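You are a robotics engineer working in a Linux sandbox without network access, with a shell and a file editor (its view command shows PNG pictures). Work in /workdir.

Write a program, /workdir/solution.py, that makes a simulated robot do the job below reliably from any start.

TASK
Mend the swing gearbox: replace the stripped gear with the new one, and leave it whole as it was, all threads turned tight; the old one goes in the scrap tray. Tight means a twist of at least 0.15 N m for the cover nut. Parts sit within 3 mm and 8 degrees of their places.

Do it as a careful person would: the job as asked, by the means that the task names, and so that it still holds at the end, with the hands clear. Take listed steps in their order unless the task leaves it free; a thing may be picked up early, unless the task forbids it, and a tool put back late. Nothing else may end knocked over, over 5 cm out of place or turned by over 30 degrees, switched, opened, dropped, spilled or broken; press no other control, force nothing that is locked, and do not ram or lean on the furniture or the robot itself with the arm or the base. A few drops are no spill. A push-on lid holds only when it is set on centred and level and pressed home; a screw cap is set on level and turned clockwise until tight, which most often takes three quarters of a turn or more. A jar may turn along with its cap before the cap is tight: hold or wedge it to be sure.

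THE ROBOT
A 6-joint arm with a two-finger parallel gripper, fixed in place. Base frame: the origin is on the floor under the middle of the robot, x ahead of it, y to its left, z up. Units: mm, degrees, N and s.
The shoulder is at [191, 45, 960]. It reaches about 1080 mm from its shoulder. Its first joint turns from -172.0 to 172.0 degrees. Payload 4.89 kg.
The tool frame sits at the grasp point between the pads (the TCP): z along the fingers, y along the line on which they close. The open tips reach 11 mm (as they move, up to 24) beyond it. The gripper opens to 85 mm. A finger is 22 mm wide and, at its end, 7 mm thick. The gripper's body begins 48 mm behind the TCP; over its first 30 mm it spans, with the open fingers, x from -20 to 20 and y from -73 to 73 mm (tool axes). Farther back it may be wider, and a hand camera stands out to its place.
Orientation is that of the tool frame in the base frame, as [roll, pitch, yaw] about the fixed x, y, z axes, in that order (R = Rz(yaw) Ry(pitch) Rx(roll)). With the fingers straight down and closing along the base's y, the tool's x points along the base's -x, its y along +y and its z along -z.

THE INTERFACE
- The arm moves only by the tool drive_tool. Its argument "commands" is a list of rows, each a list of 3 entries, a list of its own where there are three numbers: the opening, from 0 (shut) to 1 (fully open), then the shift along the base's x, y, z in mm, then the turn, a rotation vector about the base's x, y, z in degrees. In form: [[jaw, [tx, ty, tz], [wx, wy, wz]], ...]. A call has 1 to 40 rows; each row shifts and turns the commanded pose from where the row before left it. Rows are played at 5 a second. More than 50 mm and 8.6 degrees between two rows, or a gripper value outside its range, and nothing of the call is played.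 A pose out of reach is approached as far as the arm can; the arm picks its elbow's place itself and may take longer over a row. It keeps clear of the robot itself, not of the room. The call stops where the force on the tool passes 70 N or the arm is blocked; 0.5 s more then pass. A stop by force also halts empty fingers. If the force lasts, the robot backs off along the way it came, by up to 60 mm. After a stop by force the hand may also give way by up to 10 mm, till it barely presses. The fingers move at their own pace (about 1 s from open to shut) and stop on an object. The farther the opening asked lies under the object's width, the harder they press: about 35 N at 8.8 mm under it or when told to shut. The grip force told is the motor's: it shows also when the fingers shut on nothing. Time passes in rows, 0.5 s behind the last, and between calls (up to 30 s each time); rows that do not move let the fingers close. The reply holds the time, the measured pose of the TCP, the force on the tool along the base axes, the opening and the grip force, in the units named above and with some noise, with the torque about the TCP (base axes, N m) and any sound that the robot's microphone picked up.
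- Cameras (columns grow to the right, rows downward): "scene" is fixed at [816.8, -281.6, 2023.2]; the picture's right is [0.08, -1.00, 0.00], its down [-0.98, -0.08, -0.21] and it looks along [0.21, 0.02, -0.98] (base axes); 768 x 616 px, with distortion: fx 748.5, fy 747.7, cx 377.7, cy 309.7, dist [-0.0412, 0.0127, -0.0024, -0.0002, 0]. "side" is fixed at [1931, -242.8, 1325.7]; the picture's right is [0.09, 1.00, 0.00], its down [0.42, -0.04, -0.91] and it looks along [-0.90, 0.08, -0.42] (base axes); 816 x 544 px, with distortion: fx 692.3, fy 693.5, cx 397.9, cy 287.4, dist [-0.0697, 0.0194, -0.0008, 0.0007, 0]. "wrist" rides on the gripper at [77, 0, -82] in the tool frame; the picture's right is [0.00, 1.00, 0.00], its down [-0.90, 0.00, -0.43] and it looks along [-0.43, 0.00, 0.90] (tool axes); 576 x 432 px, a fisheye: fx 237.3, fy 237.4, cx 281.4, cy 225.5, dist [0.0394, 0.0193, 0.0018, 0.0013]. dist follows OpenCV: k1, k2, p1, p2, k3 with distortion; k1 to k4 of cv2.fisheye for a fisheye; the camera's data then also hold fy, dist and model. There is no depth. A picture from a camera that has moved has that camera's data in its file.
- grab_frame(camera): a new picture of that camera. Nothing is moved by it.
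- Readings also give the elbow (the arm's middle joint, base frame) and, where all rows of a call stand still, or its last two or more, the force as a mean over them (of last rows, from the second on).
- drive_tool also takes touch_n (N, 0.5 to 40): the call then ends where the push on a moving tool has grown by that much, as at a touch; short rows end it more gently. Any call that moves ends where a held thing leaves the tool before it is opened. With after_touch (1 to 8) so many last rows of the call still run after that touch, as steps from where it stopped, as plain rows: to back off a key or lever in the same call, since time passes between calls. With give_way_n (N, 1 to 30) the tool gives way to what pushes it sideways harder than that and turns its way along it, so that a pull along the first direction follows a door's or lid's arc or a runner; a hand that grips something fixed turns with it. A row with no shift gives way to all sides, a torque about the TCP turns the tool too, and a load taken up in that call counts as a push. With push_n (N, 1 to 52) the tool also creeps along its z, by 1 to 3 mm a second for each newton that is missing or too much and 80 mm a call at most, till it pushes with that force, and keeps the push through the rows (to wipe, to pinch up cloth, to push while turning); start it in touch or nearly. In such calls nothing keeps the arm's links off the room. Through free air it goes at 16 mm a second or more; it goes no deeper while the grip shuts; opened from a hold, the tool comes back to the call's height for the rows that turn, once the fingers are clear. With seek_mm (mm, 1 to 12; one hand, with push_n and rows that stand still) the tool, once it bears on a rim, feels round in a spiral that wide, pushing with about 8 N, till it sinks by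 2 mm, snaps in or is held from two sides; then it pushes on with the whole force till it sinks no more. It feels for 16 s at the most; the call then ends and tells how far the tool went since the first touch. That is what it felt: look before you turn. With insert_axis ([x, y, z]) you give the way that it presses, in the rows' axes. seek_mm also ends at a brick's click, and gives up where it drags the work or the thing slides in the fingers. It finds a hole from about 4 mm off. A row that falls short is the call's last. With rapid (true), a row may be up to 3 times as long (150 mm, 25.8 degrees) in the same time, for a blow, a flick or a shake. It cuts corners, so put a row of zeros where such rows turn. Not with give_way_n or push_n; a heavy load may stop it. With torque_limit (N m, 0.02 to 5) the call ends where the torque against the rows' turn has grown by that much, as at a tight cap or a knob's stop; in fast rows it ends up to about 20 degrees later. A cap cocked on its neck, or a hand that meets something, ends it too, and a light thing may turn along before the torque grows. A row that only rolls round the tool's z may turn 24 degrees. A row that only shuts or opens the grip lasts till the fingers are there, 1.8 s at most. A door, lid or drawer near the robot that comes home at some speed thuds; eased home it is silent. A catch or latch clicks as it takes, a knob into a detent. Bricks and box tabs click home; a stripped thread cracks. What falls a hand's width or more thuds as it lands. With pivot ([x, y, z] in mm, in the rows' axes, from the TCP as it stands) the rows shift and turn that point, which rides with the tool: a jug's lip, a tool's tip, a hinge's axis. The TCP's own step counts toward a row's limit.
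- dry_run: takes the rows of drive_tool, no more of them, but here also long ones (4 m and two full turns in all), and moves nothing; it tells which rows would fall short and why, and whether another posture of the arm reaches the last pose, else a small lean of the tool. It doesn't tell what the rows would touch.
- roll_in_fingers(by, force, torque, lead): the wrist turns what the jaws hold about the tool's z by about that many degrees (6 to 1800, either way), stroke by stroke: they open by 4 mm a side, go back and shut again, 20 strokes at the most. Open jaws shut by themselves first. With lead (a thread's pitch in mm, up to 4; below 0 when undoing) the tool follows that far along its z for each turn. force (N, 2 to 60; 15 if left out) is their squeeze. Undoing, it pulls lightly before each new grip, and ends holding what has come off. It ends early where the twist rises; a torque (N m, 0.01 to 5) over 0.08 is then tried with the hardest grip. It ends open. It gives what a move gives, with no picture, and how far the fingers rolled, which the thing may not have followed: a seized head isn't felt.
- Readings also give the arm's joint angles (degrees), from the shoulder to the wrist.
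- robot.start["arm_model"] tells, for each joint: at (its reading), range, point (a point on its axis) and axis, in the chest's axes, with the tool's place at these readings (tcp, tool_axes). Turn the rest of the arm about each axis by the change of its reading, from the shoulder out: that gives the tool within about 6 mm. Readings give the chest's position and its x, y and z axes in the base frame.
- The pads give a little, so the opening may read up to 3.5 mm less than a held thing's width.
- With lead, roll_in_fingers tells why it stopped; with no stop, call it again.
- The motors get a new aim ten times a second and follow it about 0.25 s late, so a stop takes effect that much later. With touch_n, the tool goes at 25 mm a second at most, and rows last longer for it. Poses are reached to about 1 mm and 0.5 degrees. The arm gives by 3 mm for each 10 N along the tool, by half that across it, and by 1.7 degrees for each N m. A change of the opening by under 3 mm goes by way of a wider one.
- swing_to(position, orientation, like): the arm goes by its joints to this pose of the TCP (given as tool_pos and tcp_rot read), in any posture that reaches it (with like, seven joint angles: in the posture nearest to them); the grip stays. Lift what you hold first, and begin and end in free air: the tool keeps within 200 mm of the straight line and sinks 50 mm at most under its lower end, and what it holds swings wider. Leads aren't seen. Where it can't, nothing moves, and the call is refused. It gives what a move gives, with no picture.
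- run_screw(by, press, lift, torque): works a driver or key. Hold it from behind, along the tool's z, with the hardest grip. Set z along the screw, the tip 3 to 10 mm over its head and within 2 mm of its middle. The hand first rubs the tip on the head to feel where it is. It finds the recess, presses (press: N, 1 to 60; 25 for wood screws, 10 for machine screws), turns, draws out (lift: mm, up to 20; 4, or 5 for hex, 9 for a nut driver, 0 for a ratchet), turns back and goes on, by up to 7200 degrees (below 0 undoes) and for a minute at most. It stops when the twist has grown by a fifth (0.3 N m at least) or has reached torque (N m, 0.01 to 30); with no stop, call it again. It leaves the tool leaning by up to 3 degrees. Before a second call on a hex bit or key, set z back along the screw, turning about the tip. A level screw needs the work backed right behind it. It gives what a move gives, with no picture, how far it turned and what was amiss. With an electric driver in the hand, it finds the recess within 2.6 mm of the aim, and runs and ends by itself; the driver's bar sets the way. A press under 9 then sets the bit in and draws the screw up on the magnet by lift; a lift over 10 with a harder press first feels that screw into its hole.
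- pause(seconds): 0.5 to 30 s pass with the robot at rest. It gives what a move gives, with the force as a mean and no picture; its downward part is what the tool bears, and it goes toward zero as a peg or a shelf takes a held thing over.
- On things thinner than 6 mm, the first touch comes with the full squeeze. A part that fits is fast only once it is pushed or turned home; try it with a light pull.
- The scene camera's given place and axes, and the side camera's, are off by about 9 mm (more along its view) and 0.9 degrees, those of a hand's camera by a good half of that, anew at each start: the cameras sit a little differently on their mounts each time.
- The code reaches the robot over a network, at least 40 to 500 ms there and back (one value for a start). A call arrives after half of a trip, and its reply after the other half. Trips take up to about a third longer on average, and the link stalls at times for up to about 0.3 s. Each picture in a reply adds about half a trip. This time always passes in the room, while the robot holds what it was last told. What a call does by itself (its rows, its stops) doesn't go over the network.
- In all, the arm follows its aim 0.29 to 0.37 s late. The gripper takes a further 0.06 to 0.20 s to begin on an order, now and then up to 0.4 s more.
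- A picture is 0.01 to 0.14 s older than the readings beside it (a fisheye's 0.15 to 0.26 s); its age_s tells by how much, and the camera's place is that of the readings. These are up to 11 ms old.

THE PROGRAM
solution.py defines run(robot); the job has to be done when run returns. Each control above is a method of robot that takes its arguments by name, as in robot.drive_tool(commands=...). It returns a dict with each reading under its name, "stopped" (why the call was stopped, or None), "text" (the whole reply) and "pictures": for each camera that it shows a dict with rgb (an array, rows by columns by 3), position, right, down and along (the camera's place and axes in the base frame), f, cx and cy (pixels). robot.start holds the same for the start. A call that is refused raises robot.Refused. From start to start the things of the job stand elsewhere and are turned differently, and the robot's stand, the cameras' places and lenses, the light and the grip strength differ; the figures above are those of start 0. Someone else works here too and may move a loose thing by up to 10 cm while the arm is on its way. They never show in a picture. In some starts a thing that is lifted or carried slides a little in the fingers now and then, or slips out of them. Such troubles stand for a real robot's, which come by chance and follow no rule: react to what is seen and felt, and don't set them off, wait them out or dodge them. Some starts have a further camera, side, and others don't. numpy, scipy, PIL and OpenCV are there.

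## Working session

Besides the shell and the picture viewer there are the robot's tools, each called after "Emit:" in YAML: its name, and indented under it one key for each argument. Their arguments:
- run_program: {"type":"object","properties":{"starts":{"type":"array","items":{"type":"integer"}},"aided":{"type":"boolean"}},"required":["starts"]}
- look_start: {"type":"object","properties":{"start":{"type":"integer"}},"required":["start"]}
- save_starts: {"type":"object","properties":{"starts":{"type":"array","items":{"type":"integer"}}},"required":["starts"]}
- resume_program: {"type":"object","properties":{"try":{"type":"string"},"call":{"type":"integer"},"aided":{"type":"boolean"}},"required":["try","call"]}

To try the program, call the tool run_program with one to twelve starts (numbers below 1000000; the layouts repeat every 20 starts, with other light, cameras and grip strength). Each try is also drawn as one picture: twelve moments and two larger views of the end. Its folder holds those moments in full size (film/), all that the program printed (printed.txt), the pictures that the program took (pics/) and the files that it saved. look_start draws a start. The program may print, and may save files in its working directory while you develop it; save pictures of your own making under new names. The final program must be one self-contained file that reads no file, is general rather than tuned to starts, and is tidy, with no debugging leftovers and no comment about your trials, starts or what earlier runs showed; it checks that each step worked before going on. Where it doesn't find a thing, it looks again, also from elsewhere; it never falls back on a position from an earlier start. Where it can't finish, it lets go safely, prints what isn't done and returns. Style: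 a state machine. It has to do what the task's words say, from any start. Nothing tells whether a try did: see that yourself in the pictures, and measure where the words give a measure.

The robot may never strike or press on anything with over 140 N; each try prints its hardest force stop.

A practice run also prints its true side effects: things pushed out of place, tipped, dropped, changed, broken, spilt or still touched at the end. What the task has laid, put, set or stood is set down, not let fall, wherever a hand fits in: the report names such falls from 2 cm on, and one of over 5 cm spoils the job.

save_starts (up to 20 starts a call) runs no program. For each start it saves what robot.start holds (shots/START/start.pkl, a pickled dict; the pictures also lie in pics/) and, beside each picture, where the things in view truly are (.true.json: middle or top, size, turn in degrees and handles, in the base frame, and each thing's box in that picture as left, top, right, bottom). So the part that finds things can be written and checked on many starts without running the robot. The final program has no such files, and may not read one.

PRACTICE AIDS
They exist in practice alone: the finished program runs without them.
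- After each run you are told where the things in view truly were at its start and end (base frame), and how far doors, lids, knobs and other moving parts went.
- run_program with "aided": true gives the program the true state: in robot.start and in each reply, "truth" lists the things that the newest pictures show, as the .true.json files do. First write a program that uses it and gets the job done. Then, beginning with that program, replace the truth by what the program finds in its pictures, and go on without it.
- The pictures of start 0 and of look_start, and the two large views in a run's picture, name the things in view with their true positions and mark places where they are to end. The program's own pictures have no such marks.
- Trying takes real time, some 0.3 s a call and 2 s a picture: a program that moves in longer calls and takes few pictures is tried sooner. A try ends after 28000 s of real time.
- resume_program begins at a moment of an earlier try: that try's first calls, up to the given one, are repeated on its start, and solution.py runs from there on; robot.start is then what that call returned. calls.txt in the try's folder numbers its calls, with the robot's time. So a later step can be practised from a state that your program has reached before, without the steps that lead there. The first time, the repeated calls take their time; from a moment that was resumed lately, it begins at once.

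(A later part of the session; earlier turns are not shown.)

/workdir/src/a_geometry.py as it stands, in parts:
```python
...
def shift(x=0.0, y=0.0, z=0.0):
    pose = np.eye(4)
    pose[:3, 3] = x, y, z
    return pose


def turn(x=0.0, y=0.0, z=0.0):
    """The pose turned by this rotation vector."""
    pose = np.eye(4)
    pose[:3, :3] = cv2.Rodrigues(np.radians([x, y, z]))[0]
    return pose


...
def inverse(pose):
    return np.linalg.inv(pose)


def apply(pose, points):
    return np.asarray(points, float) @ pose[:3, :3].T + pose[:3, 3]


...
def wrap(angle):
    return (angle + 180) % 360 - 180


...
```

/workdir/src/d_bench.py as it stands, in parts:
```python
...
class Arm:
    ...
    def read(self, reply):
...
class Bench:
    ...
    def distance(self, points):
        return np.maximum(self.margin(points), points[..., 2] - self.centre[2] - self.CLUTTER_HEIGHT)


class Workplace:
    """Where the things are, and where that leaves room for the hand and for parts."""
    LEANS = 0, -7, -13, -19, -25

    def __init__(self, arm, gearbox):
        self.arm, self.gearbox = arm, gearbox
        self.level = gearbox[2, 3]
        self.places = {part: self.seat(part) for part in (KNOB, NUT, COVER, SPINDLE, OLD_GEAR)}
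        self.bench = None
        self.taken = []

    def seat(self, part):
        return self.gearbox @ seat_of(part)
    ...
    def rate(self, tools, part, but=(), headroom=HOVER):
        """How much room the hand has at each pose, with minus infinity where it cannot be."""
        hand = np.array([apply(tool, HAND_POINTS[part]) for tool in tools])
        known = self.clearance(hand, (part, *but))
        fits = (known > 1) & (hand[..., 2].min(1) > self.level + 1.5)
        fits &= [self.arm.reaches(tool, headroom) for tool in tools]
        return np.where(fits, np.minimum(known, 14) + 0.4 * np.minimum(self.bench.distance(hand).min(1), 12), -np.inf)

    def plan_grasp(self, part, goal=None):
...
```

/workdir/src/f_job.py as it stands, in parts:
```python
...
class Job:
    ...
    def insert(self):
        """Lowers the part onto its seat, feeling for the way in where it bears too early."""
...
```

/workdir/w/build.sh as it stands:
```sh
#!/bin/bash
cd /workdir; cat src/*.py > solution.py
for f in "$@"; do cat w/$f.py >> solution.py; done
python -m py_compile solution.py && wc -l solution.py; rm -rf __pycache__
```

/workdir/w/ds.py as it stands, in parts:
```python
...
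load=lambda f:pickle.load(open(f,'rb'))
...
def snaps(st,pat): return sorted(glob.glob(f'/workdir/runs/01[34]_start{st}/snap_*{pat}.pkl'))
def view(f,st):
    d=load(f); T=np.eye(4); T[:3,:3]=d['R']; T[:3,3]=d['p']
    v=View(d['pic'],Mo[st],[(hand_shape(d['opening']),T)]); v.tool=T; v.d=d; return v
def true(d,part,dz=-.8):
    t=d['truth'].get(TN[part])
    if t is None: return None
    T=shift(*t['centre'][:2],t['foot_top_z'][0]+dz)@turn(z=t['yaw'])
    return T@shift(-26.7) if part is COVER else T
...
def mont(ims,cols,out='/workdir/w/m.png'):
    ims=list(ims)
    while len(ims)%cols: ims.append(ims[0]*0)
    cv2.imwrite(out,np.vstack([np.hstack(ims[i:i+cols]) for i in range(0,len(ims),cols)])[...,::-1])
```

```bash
    r=Rb(); r.start=load(f'/workdir/shots/{st}/start.pkl'); arm=Arm(r)
    G=F[st][1]; V=[view(f,st) for f in snaps(st,'cal')]
    for v in V: v.remount(F[st][0])
    w=Workplace(arm,G)
    for p in (NEW_GEAR,TRAY): w.places[p]=true(V[0].d,p)
    w.places[NEW_GEAR]=at(G,w.places[NEW_GEAR][:3,3])
    w.bench=Bench(V,G[:3,3],w.things()); t=time.time(); o=[]
    def d(T): return 'None' if T is None else '%s h%.0f l%.0f'%((inverse(G)@T)[:2,3].round(),wrap(heading_of(T)-yaw_of(G)),tilt_of(T@turn(x=180)))
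    for p in (KNOB,NUT,COVER,SPINDLE):
        del w.places[p]; h=inverse(grasp_of(p)); T=w.plan_parking(p,h); o.append(d(T)); w.places[p]=T@h
    del w.places[OLD_GEAR]; h=inverse(grasp_of(OLD_GEAR)); T=w.plan_tray(OLD_GEAR,h); o.append('tray '+d(T))
    if T is None:
        T=w.plan_parking(OLD_GEAR,h); w.places[OLD_GEAR]=T@h; T=w.plan_grasp(OLD_GEAR,TRAY); o.append('regrasp '+d(T)); o.append('tray '+d(w.plan_tray(OLD_GEAR,inverse(T)@w.places[OLD_GEAR])))
    for p in (NEW_GEAR,SPINDLE,COVER,NUT,KNOB): o.append(d(w.plan_grasp(p)).split(']')[-1])
    print(st,round(time.time()-t,1),' | '.join(o))
    pl=Plan(V[0],G[:3,3],300,2); im=pl.rgb.copy(); bare=w.bench.margin(pl.points).reshape(im.shape[:2])>0
    im[~bare]=im[~bare]*.5
    for p,T in w.places.items(): im[pl.cells(apply(T,p.shape.wire[:,:3]*(1,1,0)))]=(255,0,0)
    ims.append(im.clip(0,255).astype(np.uint8))
mont(ims,4)
E
python t10.py
```

```text
1221 solution.py
0 12.1 [-64. -96.] h-120 l0 | [-128.  144.] h-180 l0 | [  28. -112.] h-180 l0 | [-48. 136.] h-180 l0 | tray [161. -14.] h178 l0 |  h-165 l0 |  h-180 l0 |  h-180 l0 |  h-180 l0 |  h-120 l0
1 8.6 [ 104. -104.] h-180 l0 | [152.  56.] h-180 l0 | [-100. -112.] h-180 l0 | [ 152. -128.] h-180 l0 | tray [179. -25.] h-177 l0 |  h135 l0 |  h-180 l0 |  h-180 l0 |  h-180 l0 |  h-180 l0
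2 10.0 [-56. -96.] h-120 l0 | [-104. -120.] h-180 l0 | [ 132. -104.] h-180 l0 | [-48. 136.] h-180 l0 | tray [160.  15.] h-174 l0 |  h-180 l0 |  h-180 l0 |  h-180 l0 |  h-180 l0 |  h-120 l0
3 10.5 [ -80. -112.] h-135 l0 | [-136. -120.] h-180 l0 | [ 100. -128.] h-180 l0 | [176.  64.] h-180 l0 | tray [179. -25.] h-177 l0 |  h-135 l0 |  h-180 l0 |  h-180 l0 |  h-180 l0 |  h-135 l0
4 9.0 [ 136. -104.] h-150 l0 | [ -48. -120.] h-180 l0 | [  36. -112.] h-180 l0 | [-120.  144.] h-180 l0 | tray [162. -14.] h-176 l0 |  h-120 l0 |  h-180 l0 |  h-180 l0 |  h-180 l0 |  h-150 l0
5 9.2 [-120. -104.] h-150 l0 | [152.  56.] h-180 l0 | [  52. -112.] h-180 l0 | [-120.  144.] h-180 l0 | tray [178. -25.] h-177 l0 |  h150 l0 |  h-180 l0 |  h-180 l0 |  h135 l0 |  h-150 l0
6 10.1 [ -96. -104.] h-135 l0 | [168.  64.] h-180 l0 | [  76. -120.] h-180 l0 | [-112.  144.] h-180 l0 | tray [179. -25.] h-177 l0 |  h165 l0 |  h-180 l0 |  h-180 l0 |  h-180 l0 |  h-135 l0
7 14.2 [-128.  -96.] h-150 l0 | [-128.  144.] h-180 l0 | [ -36. -112.] h-180 l0 | [ 152. -128.] h-180 l0 | tray [179. -25.] h-177 l0 |  h-180 l0 |  h-180 l0 |  h-180 l0 |  h-180 l0 |  h-150 l0
8 10.8 [104. -96.] h-180 l0 | [152.  56.] h-180 l0 | [   4. -112.] h-180 l0 | [ 152. -120.] h-180 l0 | tray [179. -25.] h-177 l0 |  h-150 l0 |  h-180 l0 |  h-180 l0 |  h-180 l0 |  h-180 l0
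9 12.7 [-80. -96.] h-120 l0 | [-128. -120.] h-180 l0 | [  92. -104.] h-180 l0 | [-56. 136.] h-180 l0 | tray [161.   5.] h-175 l0 |  h-180 l0 |  h-180 l0 |  h-180 l0 |  h-180 l0 |  h-120 l0
10 10.8 [144.  32.] h165 l0 | [ -40. -120.] h-180 l0 | [188. -40.] h-180 l0 | [192.  56.] h-180 l0 | tray [  50. -107.] h-175 l0 |  h-180 l0 |  h-180 l0 |  h-180 l0 |  h-180 l0 |  h-135 l0
11 11.8 [-104.  -96.] h-135 l0 | [-136.  144.] h-180 l0 | [ -12. -112.] h-180 l0 | [-56. 136.] h-165 l0 | tray [131. -77.] h-176 l0 |  h-180 l0 |  h-165 l0 |  h-180 l0 |  h-180 l0 |  h-135 l0
12 10.6 [  96. -104.] h-180 l0 | [ 152. -112.] h-180 l0 | [-100. -112.] h-180 l0 | [176.  64.] h-180 l0 | tray [179. -25.] h-177 l0 |  h-180 l0 |  h-180 l0 |  h-180 l0 |  h-180 l0 |  h-180 l0
13 12.1 [-48. 136.] h-150 l0 | [-128.  144.] h-165 l0 | [ -92. -112.] h-180 l0 | [168.  64.] h150 l0 | tray None | regrasp [ 12. 200.] h-180 l13 | tray [176. -23.] h138 l13 |  h90 l7 |  h150 l0 |  h-180 l0 |  h-165 l0 |  h-150 l0
14 8.7 [  96. -104.] h-180 l0 | [152.  56.] h-180 l0 | [-100. -112.] h-180 l0 | [ 144. -128.] h-180 l0 | tray [179. -25.] h-177 l0 |  h-180 l0 |  h-180 l0 |  h-180 l0 |  h-180 l0 |  h-180 l0
15 10.1 [ 64. -96.] h150 l0 | [-104. -120.] h-180 l0 | [-116.  144.] h-180 l0 | [176.  64.] h-180 l0 | tray None | regrasp [-88. -82.] h-105 l7 | tray [176. -25.] h-177 l7 |  h-135 l0 |  h-180 l0 |  h-180 l0 |  h-150 l0 |  h150 l0
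```

View /workdir/w/m.png

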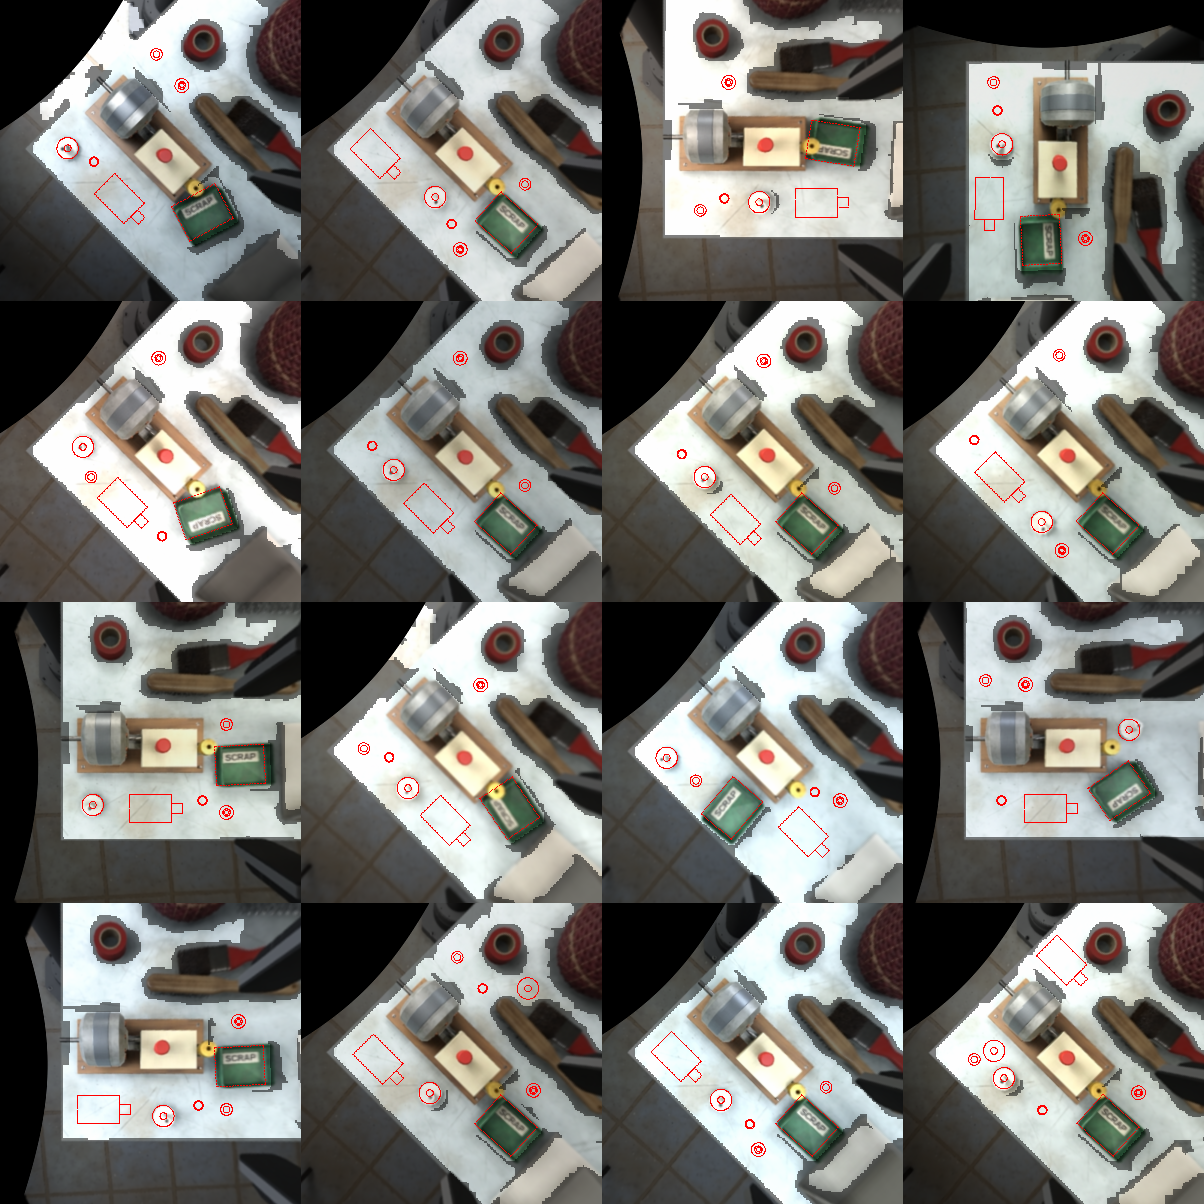

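```bash
cd /workdir/w; cat > t11.py <<'E'
from ds import *
import json
for st in range(20):
    T={}
    for f in glob.glob(f'/workdir/shots/{st}/pics/*.true.json'):
        d=json.load(open(f)); d=d['things'] if isinstance(d,dict) else d
        for t in d: T[t['name']]=t
    if st==0: print(list(T))
    if 'gearbox cover' not in T: print(st,'no cover'); continue
    c=T['gearbox cover']; G=shift(*c['centre'][:2],760)@turn(z=c['yaw'])@shift(-26.7)
    o=[]
    for n,t in T.items():
        if any(k in n for k in ('leaf','card','sheet','instr','tray','new gear')): o.append((n[:8],apply(inverse(G),t['centre']).round().tolist(),t.get('size'),round(wrap(t['yaw']-c['yaw']))))
    print(st,o)
E
python t11.py; python - <<'E'
import sys; sys.path.insert(0,'/workdir/w')
from ds import *
mont([view(snaps(st,'cal')[k],st).rgb for st,k in ((1,0),(1,3),(9,3),(2,6))],2)
E
```

```text
['new gear', 'gearbox cover', 'cover nut', 'swing knob', 'scrap']
0 [('new gear', [-120.0, -113.0, 14.0], [43.0, 43.0, 29.0], 148)]
1 [('new gear', [42.0, -89.0, 14.0], [43.0, 43.0, 29.0], 58)]
2 [('new gear', [13.0, -103.0, 14.0], [43.0, 43.0, 29.0], -24)]
3 [('new gear', [-13.0, -103.0, 14.0], [43.0, 43.0, 29.0], 161)]
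4 [('new gear', [-102.0, -89.0, 14.0], [43.0, 43.0, 29.0], -43)]
5 [('new gear', [-55.0, -107.0, 14.0], [43.0, 43.0, 29.0], 39)]
6 [('new gear', [-31.0, -103.0, 14.0], [43.0, 43.0, 29.0], -24)]
7 [('new gear', [83.0, -115.0, 14.0], [43.0, 43.0, 29.0], -64)]
8 [('new gear', [-116.0, -105.0, 14.0], [43.0, 43.0, 29.0], 102)]
9 [('new gear', [-11.0, -111.0, 14.0], [43.0, 43.0, 29.0], 165)]
10 [('new gear', [-113.0, -129.0, 14.0], [43.0, 43.0, 29.0], 147)]
11 [('new gear', [151.0, 46.0, 14.0], [43.0, 43.0, 29.0], 2)]
12 [('new gear', [26.0, -125.0, 14.0], [43.0, 43.0, 29.0], -56)]
13 [('new gear', [25.0, -86.0, 14.0], [43.0, 43.0, 29.0], 2)]
14 [('new gear', [20.0, -110.0, 14.0], [43.0, 43.0, 29.0], 145)]
15 [('new gear', [-35.0, -105.0, 14.0], [43.0, 43.0, 29.0], 78)]
16 [('new gear', [-9.0, -100.0, 14.0], [43.0, 43.0, 29.0], 170)]
17 [('new gear', [-5.0, -120.0, 14.0], [43.0, 43.0, 29.0], -153)]
18 [('new gear', [3.0, -93.0, 14.0], [43.0, 43.0, 29.0], -176)]
19 [('new gear', [38.0, -112.0, 14.0], [43.0, 43.0, 29.0], -13), ('scrap tr', [143.0, -3.0, 11.0], [100.0, 80.0, 22.0], -93)]
```

View /workdir/w/m.png

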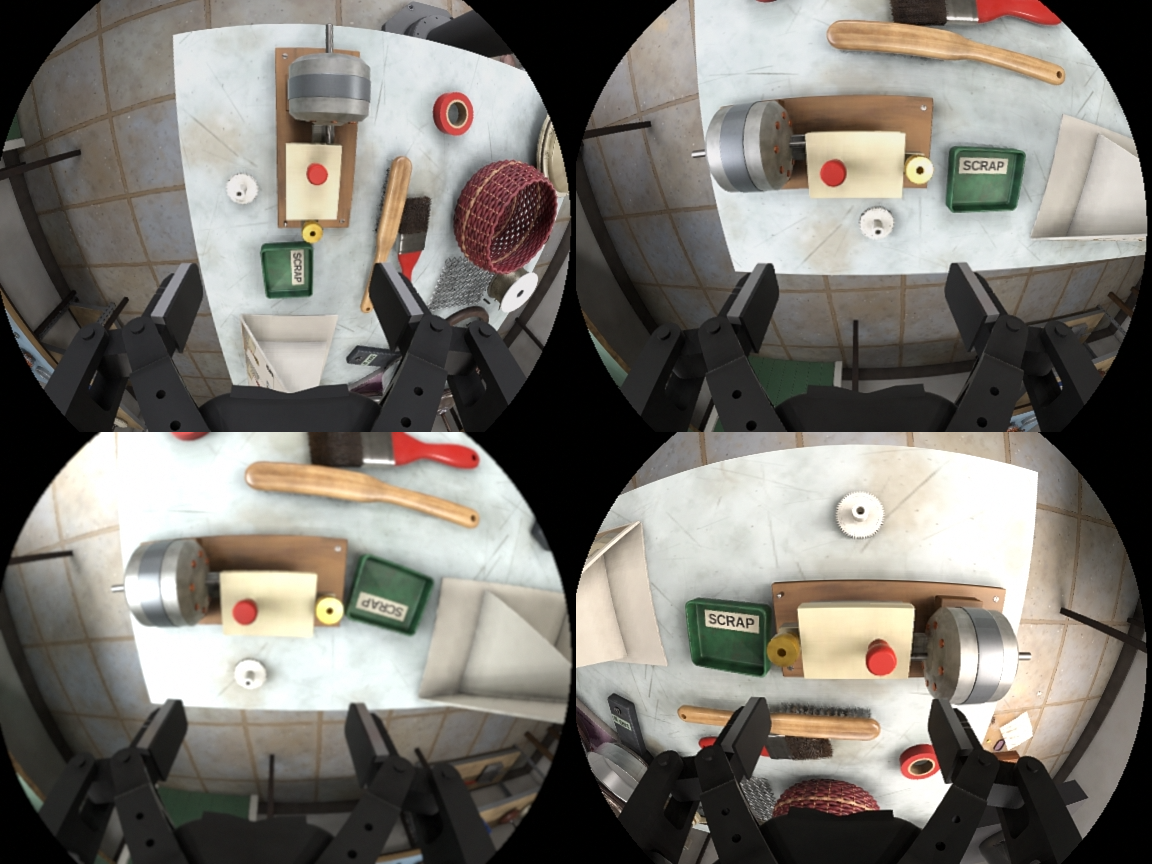

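```bash
cd /workdir/src; python - <<'E'
p='d_bench.py'; s=open(p).read()
s=s.replace('''    LEANS = 0, -7, -13, -19, -25
''','''    LEANS = 0, -7, -13, -19, -25
    FREE_AHEAD = 185            # beyond this x in the gearbox's frame the hand nears the tall leaflet
''')
s=s.replace('''        return np.where(fits, np.minimum(known, 14) + 0.4 * np.minimum(self.bench.distance(hand).min(1), 12), -np.inf)
''','''        clutter = self.bench.distance(hand).min(1)
        ahead = apply(inverse(self.gearbox), hand)[..., 0].max(1) - self.FREE_AHEAD
        return np.where(fits, np.minimum(known, 14) + 0.4 * np.minimum(clutter, 12) - 0.6 * ahead.clip(0), -np.inf)
''')
s=s.replace("[:40]:","[:80]:")
open(p,'w').write(s)
E
cd ../w; python t10.py; ./build.sh harness
```

```text
0 14.3 [-64. -96.] h-120 l0 | [-128.  144.] h-180 l0 | [  28. -112.] h-180 l0 | [-48. 136.] h-180 l0 | tray [161. -14.] h178 l0 |  h-165 l0 |  h-180 l0 |  h-180 l0 |  h-180 l0 |  h-120 l0
1 14.0 [ 104. -104.] h-180 l0 | [-128.  144.] h-180 l0 | [-100. -112.] h-180 l0 | [-56. 136.] h-165 l0 | tray [179. -25.] h-177 l0 |  h135 l0 |  h-165 l0 |  h-180 l0 |  h-180 l0 |  h-180 l0
2 14.5 [-56. -96.] h-120 l0 | [-104. -120.] h-180 l0 | [ 132. -104.] h-180 l0 | [-48. 136.] h-180 l0 | tray [160.  15.] h-174 l0 |  h-180 l0 |  h-180 l0 |  h-180 l0 |  h-180 l0 |  h-120 l0
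3 16.1 [ -80. -112.] h-135 l0 | [-136. -120.] h-180 l0 | [ 100. -128.] h-180 l0 | [-120.  136.] h-180 l0 | tray [179. -25.] h-177 l0 |  h-135 l0 |  h-180 l0 |  h-180 l0 |  h-180 l0 |  h-135 l0
4 13.3 [ 136. -112.] h-165 l0 | [ -48. -120.] h-180 l0 | [  36. -112.] h-180 l0 | [-120.  144.] h-180 l0 | tray [162. -14.] h-176 l0 |  h-120 l0 |  h-180 l0 |  h-180 l0 |  h-180 l0 |  h-165 l0
5 13.3 [-120. -104.] h-150 l0 | [-128.  152.] h-165 l0 | [  52. -112.] h-180 l0 | [-56. 136.] h-165 l0 | tray [178. -25.] h-177 l0 |  h150 l0 |  h-165 l0 |  h-180 l0 |  h-165 l0 |  h-150 l0
6 14.2 [ -96. -104.] h-135 l0 | [-48. 144.] h135 l0 | [  76. -120.] h-180 l0 | [-112.  144.] h-180 l0 | tray [179. -25.] h-177 l0 |  h165 l0 |  h-180 l0 |  h-180 l0 |  h135 l0 |  h-135 l0
7 13.9 [-128.  -96.] h-150 l0 | [-128.  144.] h-180 l0 | [ -36. -112.] h-180 l0 | [-48. 136.] h-180 l0 | tray [179. -25.] h-177 l0 |  h-180 l0 |  h-180 l0 |  h-180 l0 |  h-180 l0 |  h-150 l0
8 11.7 [104. -96.] h-180 l0 | [-136.  144.] h-180 l0 | [   4. -112.] h-180 l0 | [-56. 136.] h-180 l0 | tray [179. -25.] h-177 l0 |  h-150 l0 |  h-180 l0 |  h-180 l0 |  h-180 l0 |  h-180 l0
9 15.6 [-80. -96.] h-120 l0 | [-128. -120.] h-180 l0 | [  92. -104.] h-180 l0 | [-56. 136.] h-180 l0 | tray [161.   5.] h-175 l0 |  h-180 l0 |  h-180 l0 |  h-180 l0 |  h-180 l0 |  h-120 l0
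10 14.3 [-40. -96.] h-120 l0 | [144. -72.] h-180 l0 | [180.   0.] h-180 l0 | [-120.  144.] h-180 l0 | tray [  50. -107.] h-175 l0 |  h-180 l0 |  h-180 l0 |  h-180 l0 |  h-180 l0 |  h-120 l0
11 11.6 [-104.  -96.] h-135 l0 | [-136.  144.] h-180 l0 | [ -12. -112.] h-180 l0 | [-56. 136.] h-165 l0 | tray [131. -77.] h-176 l0 |  h-180 l0 |  h-165 l0 |  h-180 l0 |  h-180 l0 |  h-135 l0
12 11.2 [  96. -104.] h-180 l0 | [-136.  144.] h-180 l0 | [-100. -112.] h-180 l0 | [-56. 136.] h-165 l0 | tray [179. -25.] h-177 l0 |  h-180 l0 |  h-165 l0 |  h-180 l0 |  h-180 l0 |  h-180 l0
13 10.9 [-48. 136.] h-150 l0 | [-128.  144.] h-165 l0 | [ -92. -112.] h-180 l0 | [-24. -72.] h120 l0 | tray None | regrasp [ 12. 200.] h-180 l13 | tray [176. -23.] h153 l13 |  h-180 l7 |  h120 l0 |  h-180 l0 |  h-165 l0 |  h-150 l0
14 11.7 [  96. -104.] h-180 l0 | [-128.  144.] h-180 l0 | [-100. -112.] h-180 l0 | [-64. 144.] h150 l0 | tray [179. -25.] h-177 l0 |  h-180 l0 |  h135 l0 |  h-180 l0 |  h-165 l0 |  h-180 l0
15 12.8 [ 64. -96.] h150 l0 | [-104. -120.] h-180 l0 | [-116.  144.] h-180 l0 | [-128.  -80.] h-135 l0 | tray None | regrasp [  7. 201.] h135 l7 | tray [176. -25.] h-177 l7 |  h-135 l0 |  h-120 l0 |  h-180 l0 |  h150 l0 |  h150 l0
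1224 solution.py
```

Emit:
run_program:
  starts: [0,13]
  aided: true

```text
start 0: the program ran to its end; ended at 811 s after 234 calls; force stops 0; side effects: none; picture: runs/016_start0/film.png
truly, at the start (base frame, mm): new gear middle [804.0, -396.0, 774.0], turned -167.0 degrees; gearbox cover middle [828.0, -212.0, 828.0], turned 45.0 degrees; cover nut middle [858.0, -182.0, 837.0], turned 45.0 degrees; swing knob middle [809.0, -231.0, 855.0], turned 45.0 degrees; scrap top [932.0, -127.0, 764.0], turned 118.0 degrees
truly, at the end (base frame, mm): new gear middle [828.0, -211.0, 818.0], turned -137.0 degrees; gearbox cover middle [828.0, -211.0, 828.0], turned 45.0 degrees; cover nut middle [858.0, -182.0, 837.0], turned -35.0 degrees; swing knob middle [809.0, -231.0, 855.0], turned 45.0 degrees; stripped gear middle [933.0, -126.0, 778.0], turned 44.0 degrees; scrap top [932.0, -127.0, 764.0], turned 118.0 degrees; wire brush middle [810.0, -60.0, 780.0], turned -138.0 degrees; scrap tray middle [932.0, -127.0, 771.0], turned 118.0 degrees; insulating tape middle [601.0, -134.0, 769.0], turned -135.0 degrees; paint brush middle [792.0, 14.0, 768.0], turned -127.0 degrees; woven basket middle [620.0, 52.0, 809.0], turned -135.0 degrees
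truly, parts that move: tare key slides from 0 (shut) to 2 (open) mm: -0 at the start, -0 to -0 on the way, -0 at the end
The knob is on the bench.
The cover nut is on the bench.
The cover is on the bench.
The clutch spindle is on the bench.
The stripped gear is in the scrap tray.
The new gear is at its seat.
The clutch spindle is at its seat.
The cover is at its seat.
The cover nut is at its seat.
The knob is at its seat.
The gearbox is mended.
time 811.2 cpu 53 pics 63 calls 234

start 13: the program ran to its end; ended at 669 s after 264 calls; force stops 0; side effects: none; picture: runs/016_start13/film.png
truly, at the start (base frame, mm): new gear middle [958.0, -203.0, 774.0], turned 47.0 degrees; gearbox cover middle [898.0, -141.0, 828.0], turned 45.0 degrees; cover nut middle [928.0, -111.0, 837.0], turned 45.0 degrees; swing knob middle [879.0, -160.0, 855.0], turned 45.0 degrees; scrap top [1023.0, -51.0, 764.0], turned 48.0 degrees
truly, at the end (base frame, mm): 
truly, parts that move: top drawer slides from 0 (shut) to 340 (open) mm: 12 at the start, 12 to 12 on the way, 12 at the end; tare key slides from 0 (shut) to 2 (open) mm: -0 at the start, -0 to -0 on the way, -0 at the end
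The knob is on the bench.
The cover nut is on the bench.
The cover is on the bench.
The clutch spindle is on the bench.
The stripped gear is in the scrap tray.
The new gear is at its seat.
The clutch spindle is at its seat.
The cover is at its seat.
The cover nut slipped out of the fingers.
The fingers missed the cover nut.
The fingers missed the cover nut.
The fingers missed the cover nut.
Stopping: too many tries
Not done: the cover nut at its seat.
Not done: the knob at its seat.
time 669.1 cpu 55 pics 67 calls 264
```

```bash
cd /workdir/runs; grep -v "^    [0-9]" 016_start0/log.txt | cut -c1-170 | grep -v "^==" | paste -sd' ' | sed 's/  confirm/\nconfirm/g; s/  hold/\nhold/g; s/  find/\nfind/g; s/   */ /g' | cut -c1-170; echo; tac 016_start13/log.txt | sed '/== approach cover nut try 0/q' | tac | cut -c1-220
```

```text
find scrap tray True [160.9 -14.3 0. ] tilt 0.0 err [ 0.3 -0.4 -0.4] truetilt 0 
find new gear True [-120.3 -114.6 0. ] tilt 0.0 err [-0.3 -0.6 -0.4] truetilt 0 fit knob 1.01 
confirm knob True [ 0. 0. 84.] tilt 0.0 err [-0.1 0.7 -0.4] truetilt 0 fit knob 0.47 
hold [ 0.1 -0.1 -2. ] [ -0.3 0.1 108.7] tilt 0.2 err [0.3 0. 1.2] truetilt 0 fit knob 0.47 
hold [ 0. -0. -0.3] [-63.5 -95.2 35.5] tilt 0.4 err [-0. 0.3 0. ] truetilt 0 fit knob 0.47 
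hold [-0.1 -0. -0. ] [-63.4 -95.1 -0.2] tilt 0.2 err [ 0. 0.4 -0.7] truetilt 0 fit knob 0.95 
confirm knob True [-63.6 -95.2 0. ] tilt 0.0 err [-0.2 0.3 -0.4] truetilt 0 fit cover nut 0.95 
confirm cover nut True [69.5 0. 64. ] tilt 0.0 err [ 0.1 0.6 -0.4] truetilt 0 fit cover nut 0.28 
hold [-0. 0. 0.] [69. 0.1 96.6] tilt 0.1 err [ 0.4 -0. 1.2] truetilt 1 fit cover nut 0.83 
hold [-0.2 0. 0.7] [-127.9 143.7 35.1] tilt 0.2 err [-0.5 0.4 0.7] truetilt 1 fit cover nut 0.82 
hold [-0.3 0. 1.5] [-128.9 143. -0.2] tilt 0.2 err [-0.1 -0.4 -0.6] truetilt 1 fit cover nut 1.07 
confirm cover nut True [-128.7 143.3 0. ] tilt 0.0 err [ 0.1 -0.1 -0.4] truetilt 0 fit cover 1.01 
confirm cover True [ 0. 0. 60.] tilt 0.0 err [-0.3 0.7 -0.4] truetilt 0 fit cover 0.92 
hold [ 0.5 0.1 -0.3] [-0.4 0.3 94.2] tilt 0.2 err [ 0. 0.3 -0.2] truetilt 0 fit cover 0.99 
hold [ 0.2 0.1 -0.5] [ 9.1 -111.3 35.1] tilt 0.3 err [-0.5 0.4 0.7] truetilt 0 fit cover 1.01 
hold [ 0.5 0.1 -0.4] [ 8.5 -110.9 0.1] tilt 0.2 err [-0.4 0.1 -0.3] truetilt 0 fit cover 1.04 
confirm cover True [ 8.4 -110.7 0. ] tilt 0.0 err [-0.5 0.3 -0.4] truetilt 0 fit clutch spindle 0.72 
confirm clutch spindle True [ 0. 0. 44.] tilt 0.0 err [-0.1 0.7 -0.4] truetilt 0 fit clutch spindle 0.52 
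hold [ 0.3 -0.1 0.7] [ 0.5 -0.2 75.5] tilt 0.2 err [-0.3 -0.2 -0.9] truetilt 0 fit clutch spindle 0.64 
hold [ 0.3 -0.1 0.8] [-48.1 136.3 35.6] tilt 0.3 err [ 0.1 -0.2 -0.8] truetilt 0 fit clutch spindle 0.63 
hold [ 0.4 -0.1 0.9] [-48.8 135.6 -1.2] tilt 0.4 err [ 0.1 -0.1 -1.6] truetilt 0 fit clutch spindle 0.79 
confirm clutch spindle True [-49.2 135.8 0. ] tilt 0.0 err [-0.3 0.1 -0.4] truetilt 0 fit stripped gear 0.86 
confirm stripped gear True [27.6 0. 44. ] tilt 0.0 err [-0.1 -0.1 -0.4] truetilt 0 fit stripped gear 0.66 
hold [ 0.2 -0.1 -0.4] [26.5 0.7 77. ] tilt 0.1 err [-0.4 -0.1 0.6] truetilt 0 fit scrap tray 0.97 
confirm scrap tray True [161.7 -12.7 0. ] tilt 0.0 err [ 1.1 1.1 -0.4] truetilt 0 fit stripped gear 0.62 
hold [ 0.2 -0.1 -1.1] [160. -15.4 40.8] tilt 0.5 err [-0.6 -0.1 1.4] truetilt 1 fit stripped gear 0.59 
hold [ 0.1 -0.1 -0.8] [161.1 -14.2 4.8] tilt 0.2 err [-0.9 -0.4 0.4] truetilt 0 fit stripped gear 0.82 
confirm stripped gear True [161.7 -14. 4. ] tilt 0.0 err [-0.4 -0.2 -0.4] truetilt 0 fit new gear 0.79 
confirm new gear True [-119.8 -114.5 0. ] tilt 0.0 err [ 0.2 -0.6 -0.4] truetilt 0 fit new gear 0.49 
hold [0.2 0.3 0.9] [-119.4 -115.2 15.7] tilt 0.0 err [ 0.5 0.1 -0.7] truetilt 0 fit new gear 0.56 
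hold [0.2 0.3 1. ] [27.6 0.1 78.9] tilt 0.1 err [-0.1 0.1 -0.5] truetilt 0 fit new gear 0.74 
hold [0.2 0.3 0.9] [27.7 -0. 44. ] tilt 0.3 err [ 0.1 -0.1 -0.4] truetilt 0 fit new gear 0.92 
confirm new gear True [27.6 0. 44. ] tilt 0.0 err [-0.1 -0.1 -0.4] truetilt 0 fit clutch spindle 0.77 
confirm clutch spindle True [-48.9 135.8 0. ] tilt 0.0 err [-0. 0. -0.4] truetilt 0 fit clutch spindle 0.57 
hold [ 1.5 0.1 -0.9] [-49.5 135.5 16.8] tilt 0.1 err [-0.6 -0.2 0.4] truetilt 0 fit clutch spindle 0.55 
hold [ 1.5 0.1 -0.1] [-0.9 0.1 78.5] tilt 0.0 err [-0.3 0. 0. ] truetilt 0 fit clutch spindle 0.52 
hold [1.4 0.1 0.1] [-0.3 0.1 44.6] tilt 0.2 err [-1.1 0. -0.9] truetilt 0 fit clutch spindle 0.75 
confirm clutch spindle True [ 0. 0. 44.] tilt 0.0 err [-0.1 0.7 -0.4] truetilt 0 fit cover 1.11 
confirm cover True [ 8.3 -110.8 0. ] tilt 0.0 err [-0.6 0.2 -0.4] truetilt 0 fit cover 0.94 
hold [-0.5 -0. -0.3] [ 8.7 -111.4 16.7] tilt 0.1 err [-0.2 -0.4 0.3] truetilt 0 fit cover 0.92 
hold [-0.4 -0. -0.4] [ 0.1 -0.2 95.6] tilt 0.1 err [-0.9 -0.3 0.2] truetilt 0 fit cover 0.97 
hold [-0.4 -0. -0.4] [-0.4 -0.1 60.4] tilt 0.1 err [-0.6 0.6 -0. ] truetilt 0 fit cover 1.01 
confirm cover True [ 0. 0. 60.] tilt 0.0 err [ 0.5 -0. -0.4] truetilt 0 fit cover nut 1.09 
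confirm cover nut True [-129. 143.2 0. ] tilt 0.0 err [-0.1 -0.2 -0.4] truetilt 0 fit cover nut 1.07 
confirm cover nut True [-128.9 143.2 0. ] tilt 0.0 err [-0.1 -0.2 -0.4] truetilt 0 fit cover nut 0.84 
hold [0.1 0.2 0.9] [-129.7 143.3 16.2] tilt 0.3 err [-0.1 0.6 -0.2] truetilt 0 fit cover nut 0.97 
hold [0. 0.2 0.8] [69.8 0.3 87. ] tilt 0.3 err [-0.3 0.1 -0.4] truetilt 1 fit cover nut 0.83 
hold [-0.2 0.2 1. ] [69.2 -0. 70.1] tilt 0.3 err [-0.2 0.6 -0.4] truetilt 0 fit cover nut 0.84 
hold [-0.4 0.2 0.5] [69.5 -0.2 70.2] tilt 0.5 err [ 0.2 0.4 -0.2] truetilt 0 fit cover nut 0.85 
hold [-0.6 0.2 0.7] [69.9 -0.3 69.6] tilt 1.1 err [ 0.5 0.2 -0.9] truetilt 0 fit cover nut 0.51 
confirm cover nut True [69.5 0. 64. ] tilt 0.0 err [ 0.1 0.6 -0.4] truetilt 0 fit knob 0.92 
confirm knob True [-63.8 -95.2 0. ] tilt 0.0 err [-0.4 0.3 -0.4] truetilt 0 fit knob 0.48 
hold [-0.3 0.2 0.3] [-64.1 -95. 15.9] tilt 0.1 err [ 0. -0.2 -0.6] truetilt 0 fit knob 0.47 
hold [-0.5 0.2 -0.5] [ 0.3 -0.1 110.2] tilt 0.0 err [0.3 0.6 0.8] truetilt 0 fit knob 0.6 
hold [-0.4 0.2 0.3] [-0.3 -0.2 84. ] tilt 0.1 err [-0.3 0.5 -0.4] truetilt 0 fit knob 1.01 
confirm knob True [ 0. 0. 84.] tilt 0.0 err [-0.1 0.7 -0.4] truetilt 0

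== approach cover nut try 0 cpu 52
    223 drive 2  t 603.4 p [ 20.2   2.4 124.2] h -180/1 F [0.5, -0.4, -0.2] op 41.9 j7 -64.4 
    224 drive 9  t 606.0 p [-130.   142.8  123.5] h -180/0 F [0.7, -0.3, -0.3] op 41.9 j7 -70.8 
    225 drive 5  t 607.8 p [-130.1  144.6   70.2] h 180/0 F [0.4, 0.4, -0.7] op 41.9 j7 -70.0 ['mean force: [0.01, -0.01, -0.21]']
    226 SNAP 62
      fit cover nut 1.06
  confirm cover nut True [-127.9  144.9    0. ] tilt 0.0 err [ 0.4  0.3 -0.3] truetilt 0
== grasp cover nut try 1 cpu 53
    227 drive 4  t 609.9 p [-128.3  145.9   65.4] h -180/0 F [-0.2, -0.9, 0.2] op 41.9 j7 -70.4 ['mean force: [-0.47, 0.12, -0.02]']
    228 drive 4  t 611.5 p [-127.7  144.9   65.1] h -180/0 F [-0.6, 0.4, 1.1] op 41.9 j7 -70.5 ['mean force: [-0.15, 0.16, 0.11]']
    229 drive 4  t 613.1 p [-128.5  144.    66.5] h 180/0 F [0.0, -0.1, 0.8] op 41.9 j7 -69.9 ['mean force: [-0.12, -0.06, 0.08]']
    230 drive 7 {'touch_n': 6} t 615.4 p [-126.7  145.7   41.4] h -180/0 F [0.2, -0.5, -0.7] op 41.9 j7 -70.2 
    231 drive 1  t 617.0 p [-126.7  145.7   41.6] h -180/0 F [0.1, -0.7, 0.0] op 23.6 j7 -70.2 ['mean force: [0.0, -0.11, -0.15]']
== lift cover nut try 1 cpu 53
    232 drive 5  t 618.8 p [-127.5  145.    55.8] h -180/0 F [-0.8, 0.5, 0.0] op 23.6 j7 -70.3 ['mean force: [0.19, 0.05, -0.23]']
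    233 SNAP 63
      fit cover nut 0.72
  hold [ 1.2 -0.2  1.6] [-128.8  144.8   14.5] tilt 0.0 err [ 0.2 -0.6  0.2] truetilt 0
== carry cover nut try 1 cpu 53
    234 drive 5  t 621.2 p [-126.4  146.1  121.8] h -180/0 F [0.4, -0.6, -0.7] op 0.2 j7 -70.2 
== recover cover nut try 2 cpu 53
    235 drive 1  t 622.8 p [-126.5  146.1  121.7] h -180/0 F [0.0, 0.1, -0.6] op 42.0 j7 -70.2 ['mean force: [0.24, -0.18, 0.3]']
    236 drive 4  t 624.4 p [-127.7  145.3  141.8] h -180/0 F [1.0, -0.4, 0.0] op 42.0 j7 -70.3 ['mean force: [-0.07, 0.11, 0.31]']
    237 SNAP 64
  find cover nut True [-133.4  183.7    0. ] tilt 0.0 err [-4.3 -2.6 -0.3] truetilt 180
== approach cover nut try 2 cpu 54
    238 drive 7  t 627.4 p [-134.4  181.6   70.6] h -150/0 F [-0.2, 0.0, -0.5] op 42.0 j7 -99.7 ['mean force: [0.07, 0.22, 0.0]']
    239 SNAP 65
      fit cover nut 0.7
  confirm cover nut True [-133.9  182.7    0. ] tilt 0.0 err [-4.8 -3.7 -0.3] truetilt 180
== grasp cover nut try 3 cpu 54
    240 drive 4  t 629.6 p [-133.4  182.    66.6] h -150/0 F [0.5, -0.7, 0.5] op 42.0 j7 -99.6 ['mean force: [0.33, 0.1, 0.12]']
    241 drive 4  t 631.2 p [-133.4  183.7   65.5] h -150/0 F [0.5, -0.4, 0.0] op 42.0 j7 -99.5 ['mean force: [-0.16, -0.05, 0.11]']
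    242 drive 4  t 632.8 p [-133.9  182.5   65.3] h -150/0 F [-0.4, 0.3, 0.3] op 42.0 j7 -99.6 ['mean force: [-0.1, 0.09, 0.07]']
    243 drive 7 {'touch_n': 6} t 635.0 p [-134.2  182.8   40.6] h -150/0 F [-0.1, -0.4, -0.4] op 42.0 j7 -99.7 
    244 drive 1  t 636.6 p [-134.   182.3   40.2] h -150/0 F [0.3, 0.4, 0.8] op 13.2 j7 -99.6 ['mean force: [0.07, 0.23, 0.61]']
    245 drive 1  t 638.2 p [-134.   182.3   40.2] h -150/0 F [-0.6, -0.1, 0.1] op 41.8 j7 -99.6 ['mean force: [-0.08, -0.03, 0.32]']
== back_off cover nut try 3 cpu 54
    246 drive 5  t 640.0 p [-133.3  182.1   69.3] h -150/0 F [0.0, -0.2, 0.7] op 41.8 j7 -99.5 
== approach cover nut try 4 cpu 54
    247 drive 4  t 641.8 p [-133.3  182.1   70. ] h -150/0 F [-0.7, 0.4, 0.3] op 41.8 j7 -99.6 ['mean force: [0.08, 0.13, -0.05]']
    248 SNAP 66
      fit cover nut 0.75
  confirm cover nut True [-134.   182.4    0. ] tilt 0.0 err [-5.7 -3.3 -0.3] truetilt 180
== grasp cover nut try 5 cpu 55
    249 drive 4  t 643.9 p [-134.6  183.6   65.7] h -150/0 F [0.1, 0.1, 0.8] op 41.8 j7 -99.1 ['mean force: [-0.13, -0.03, -0.11]']
    250 drive 4  t 645.5 p [-133.9  181.3   65.8] h -150/0 F [-0.8, -0.3, -0.3] op 41.8 j7 -99.7 ['mean force: [-0.04, 0.09, 0.09]']
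    251 drive 4  t 647.1 p [-134.1  181.3   67.1] h -150/0 F [0.0, 1.2, -1.0] op 41.8 j7 -99.6 ['mean force: [-0.22, 0.31, 0.02]']
    252 drive 7 {'touch_n': 6} t 649.3 p [-133.8  182.8   40.2] h -150/0 F [0.0, 0.1, 0.1] op 41.8 j7 -99.6 
    253 drive 1  t 651.1 p [-133.8  182.8   40.3] h -150/0 F [0.1, -0.2, -0.3] op 13.2 j7 -99.6 ['mean force: [0.08, 0.07, 0.18]']
    254 drive 1  t 652.7 p [-133.8  182.8   40.4] h -150/0 F [0.0, -0.2, -0.9] op 41.8 j7 -99.6 ['mean force: [-0.04, -0.08, 0.31]']
== back_off cover nut try 5 cpu 55
    255 drive 5  t 654.5 p [-134.4  183.1   71.7] h -150/0 F [-0.9, 0.3, -0.4] op 41.8 j7 -99.6 
== approach cover nut try 6 cpu 55
    256 drive 4  t 656.3 p [-134.4  181.5   70.6] h -150/0 F [-0.3, -0.2, 0.0] op 41.8 j7 -99.7 ['mean force: [-0.11, 0.06, 0.38]']
    257 SNAP 67
      fit cover nut 0.73
  confirm cover nut True [-134.1  182.3    0. ] tilt 0.0 err [-5.7 -3.4 -0.3] truetilt 180
== grasp cover nut try 7 cpu 55
    258 drive 5  t 658.7 p [-134.4  183.    65. ] h -165/0 F [0.1, -0.2, -0.2] op 41.8 j7 -84.6 ['mean force: [-0.35, -0.18, 0.0]']
    259 drive 4  t 660.3 p [-134.5  181.8   66.9] h -165/0 F [0.4, 0.3, -0.5] op 41.8 j7 -84.6 ['mean force: [0.19, -0.3, 0.09]']
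    260 drive 4  t 661.9 p [-133.7  182.7   65.9] h -165/1 F [-0.2, -0.9, -0.1] op 41.8 j7 -84.4 ['mean force: [0.14, 0.25, 0.06]']
    261 drive 7 {'touch_n': 6} t 664.1 p [-134.   183.    38.7] h -165/0 F [0.0, -0.1, 0.8] op 41.8 j7 -84.5 
    262 drive 1  t 665.8 p [-134.   183.    38.9] h -165/0 F [0.1, -0.8, -0.3] op 13.6 j7 -84.5 ['mean force: [0.25, 0.18, -0.05]']
    263 drive 1  t 667.4 p [-133.9  182.9   38.9] h -165/0 F [0.3, 0.5, -0.2] op 42.1 j7 -84.5 ['mean force: [-0.13, -0.14, -0.06]']
== back_off cover nut try 7 cpu 55
    264 drive 5  t 669.1 p [-132.9  183.7   72.6] h -165/0 F [-0.5, -0.2, 0.7] op 42.1 j7 -84.4 
== approach cover nut try 8 cpu 55
== give_up cover nut try 9 cpu 55
```

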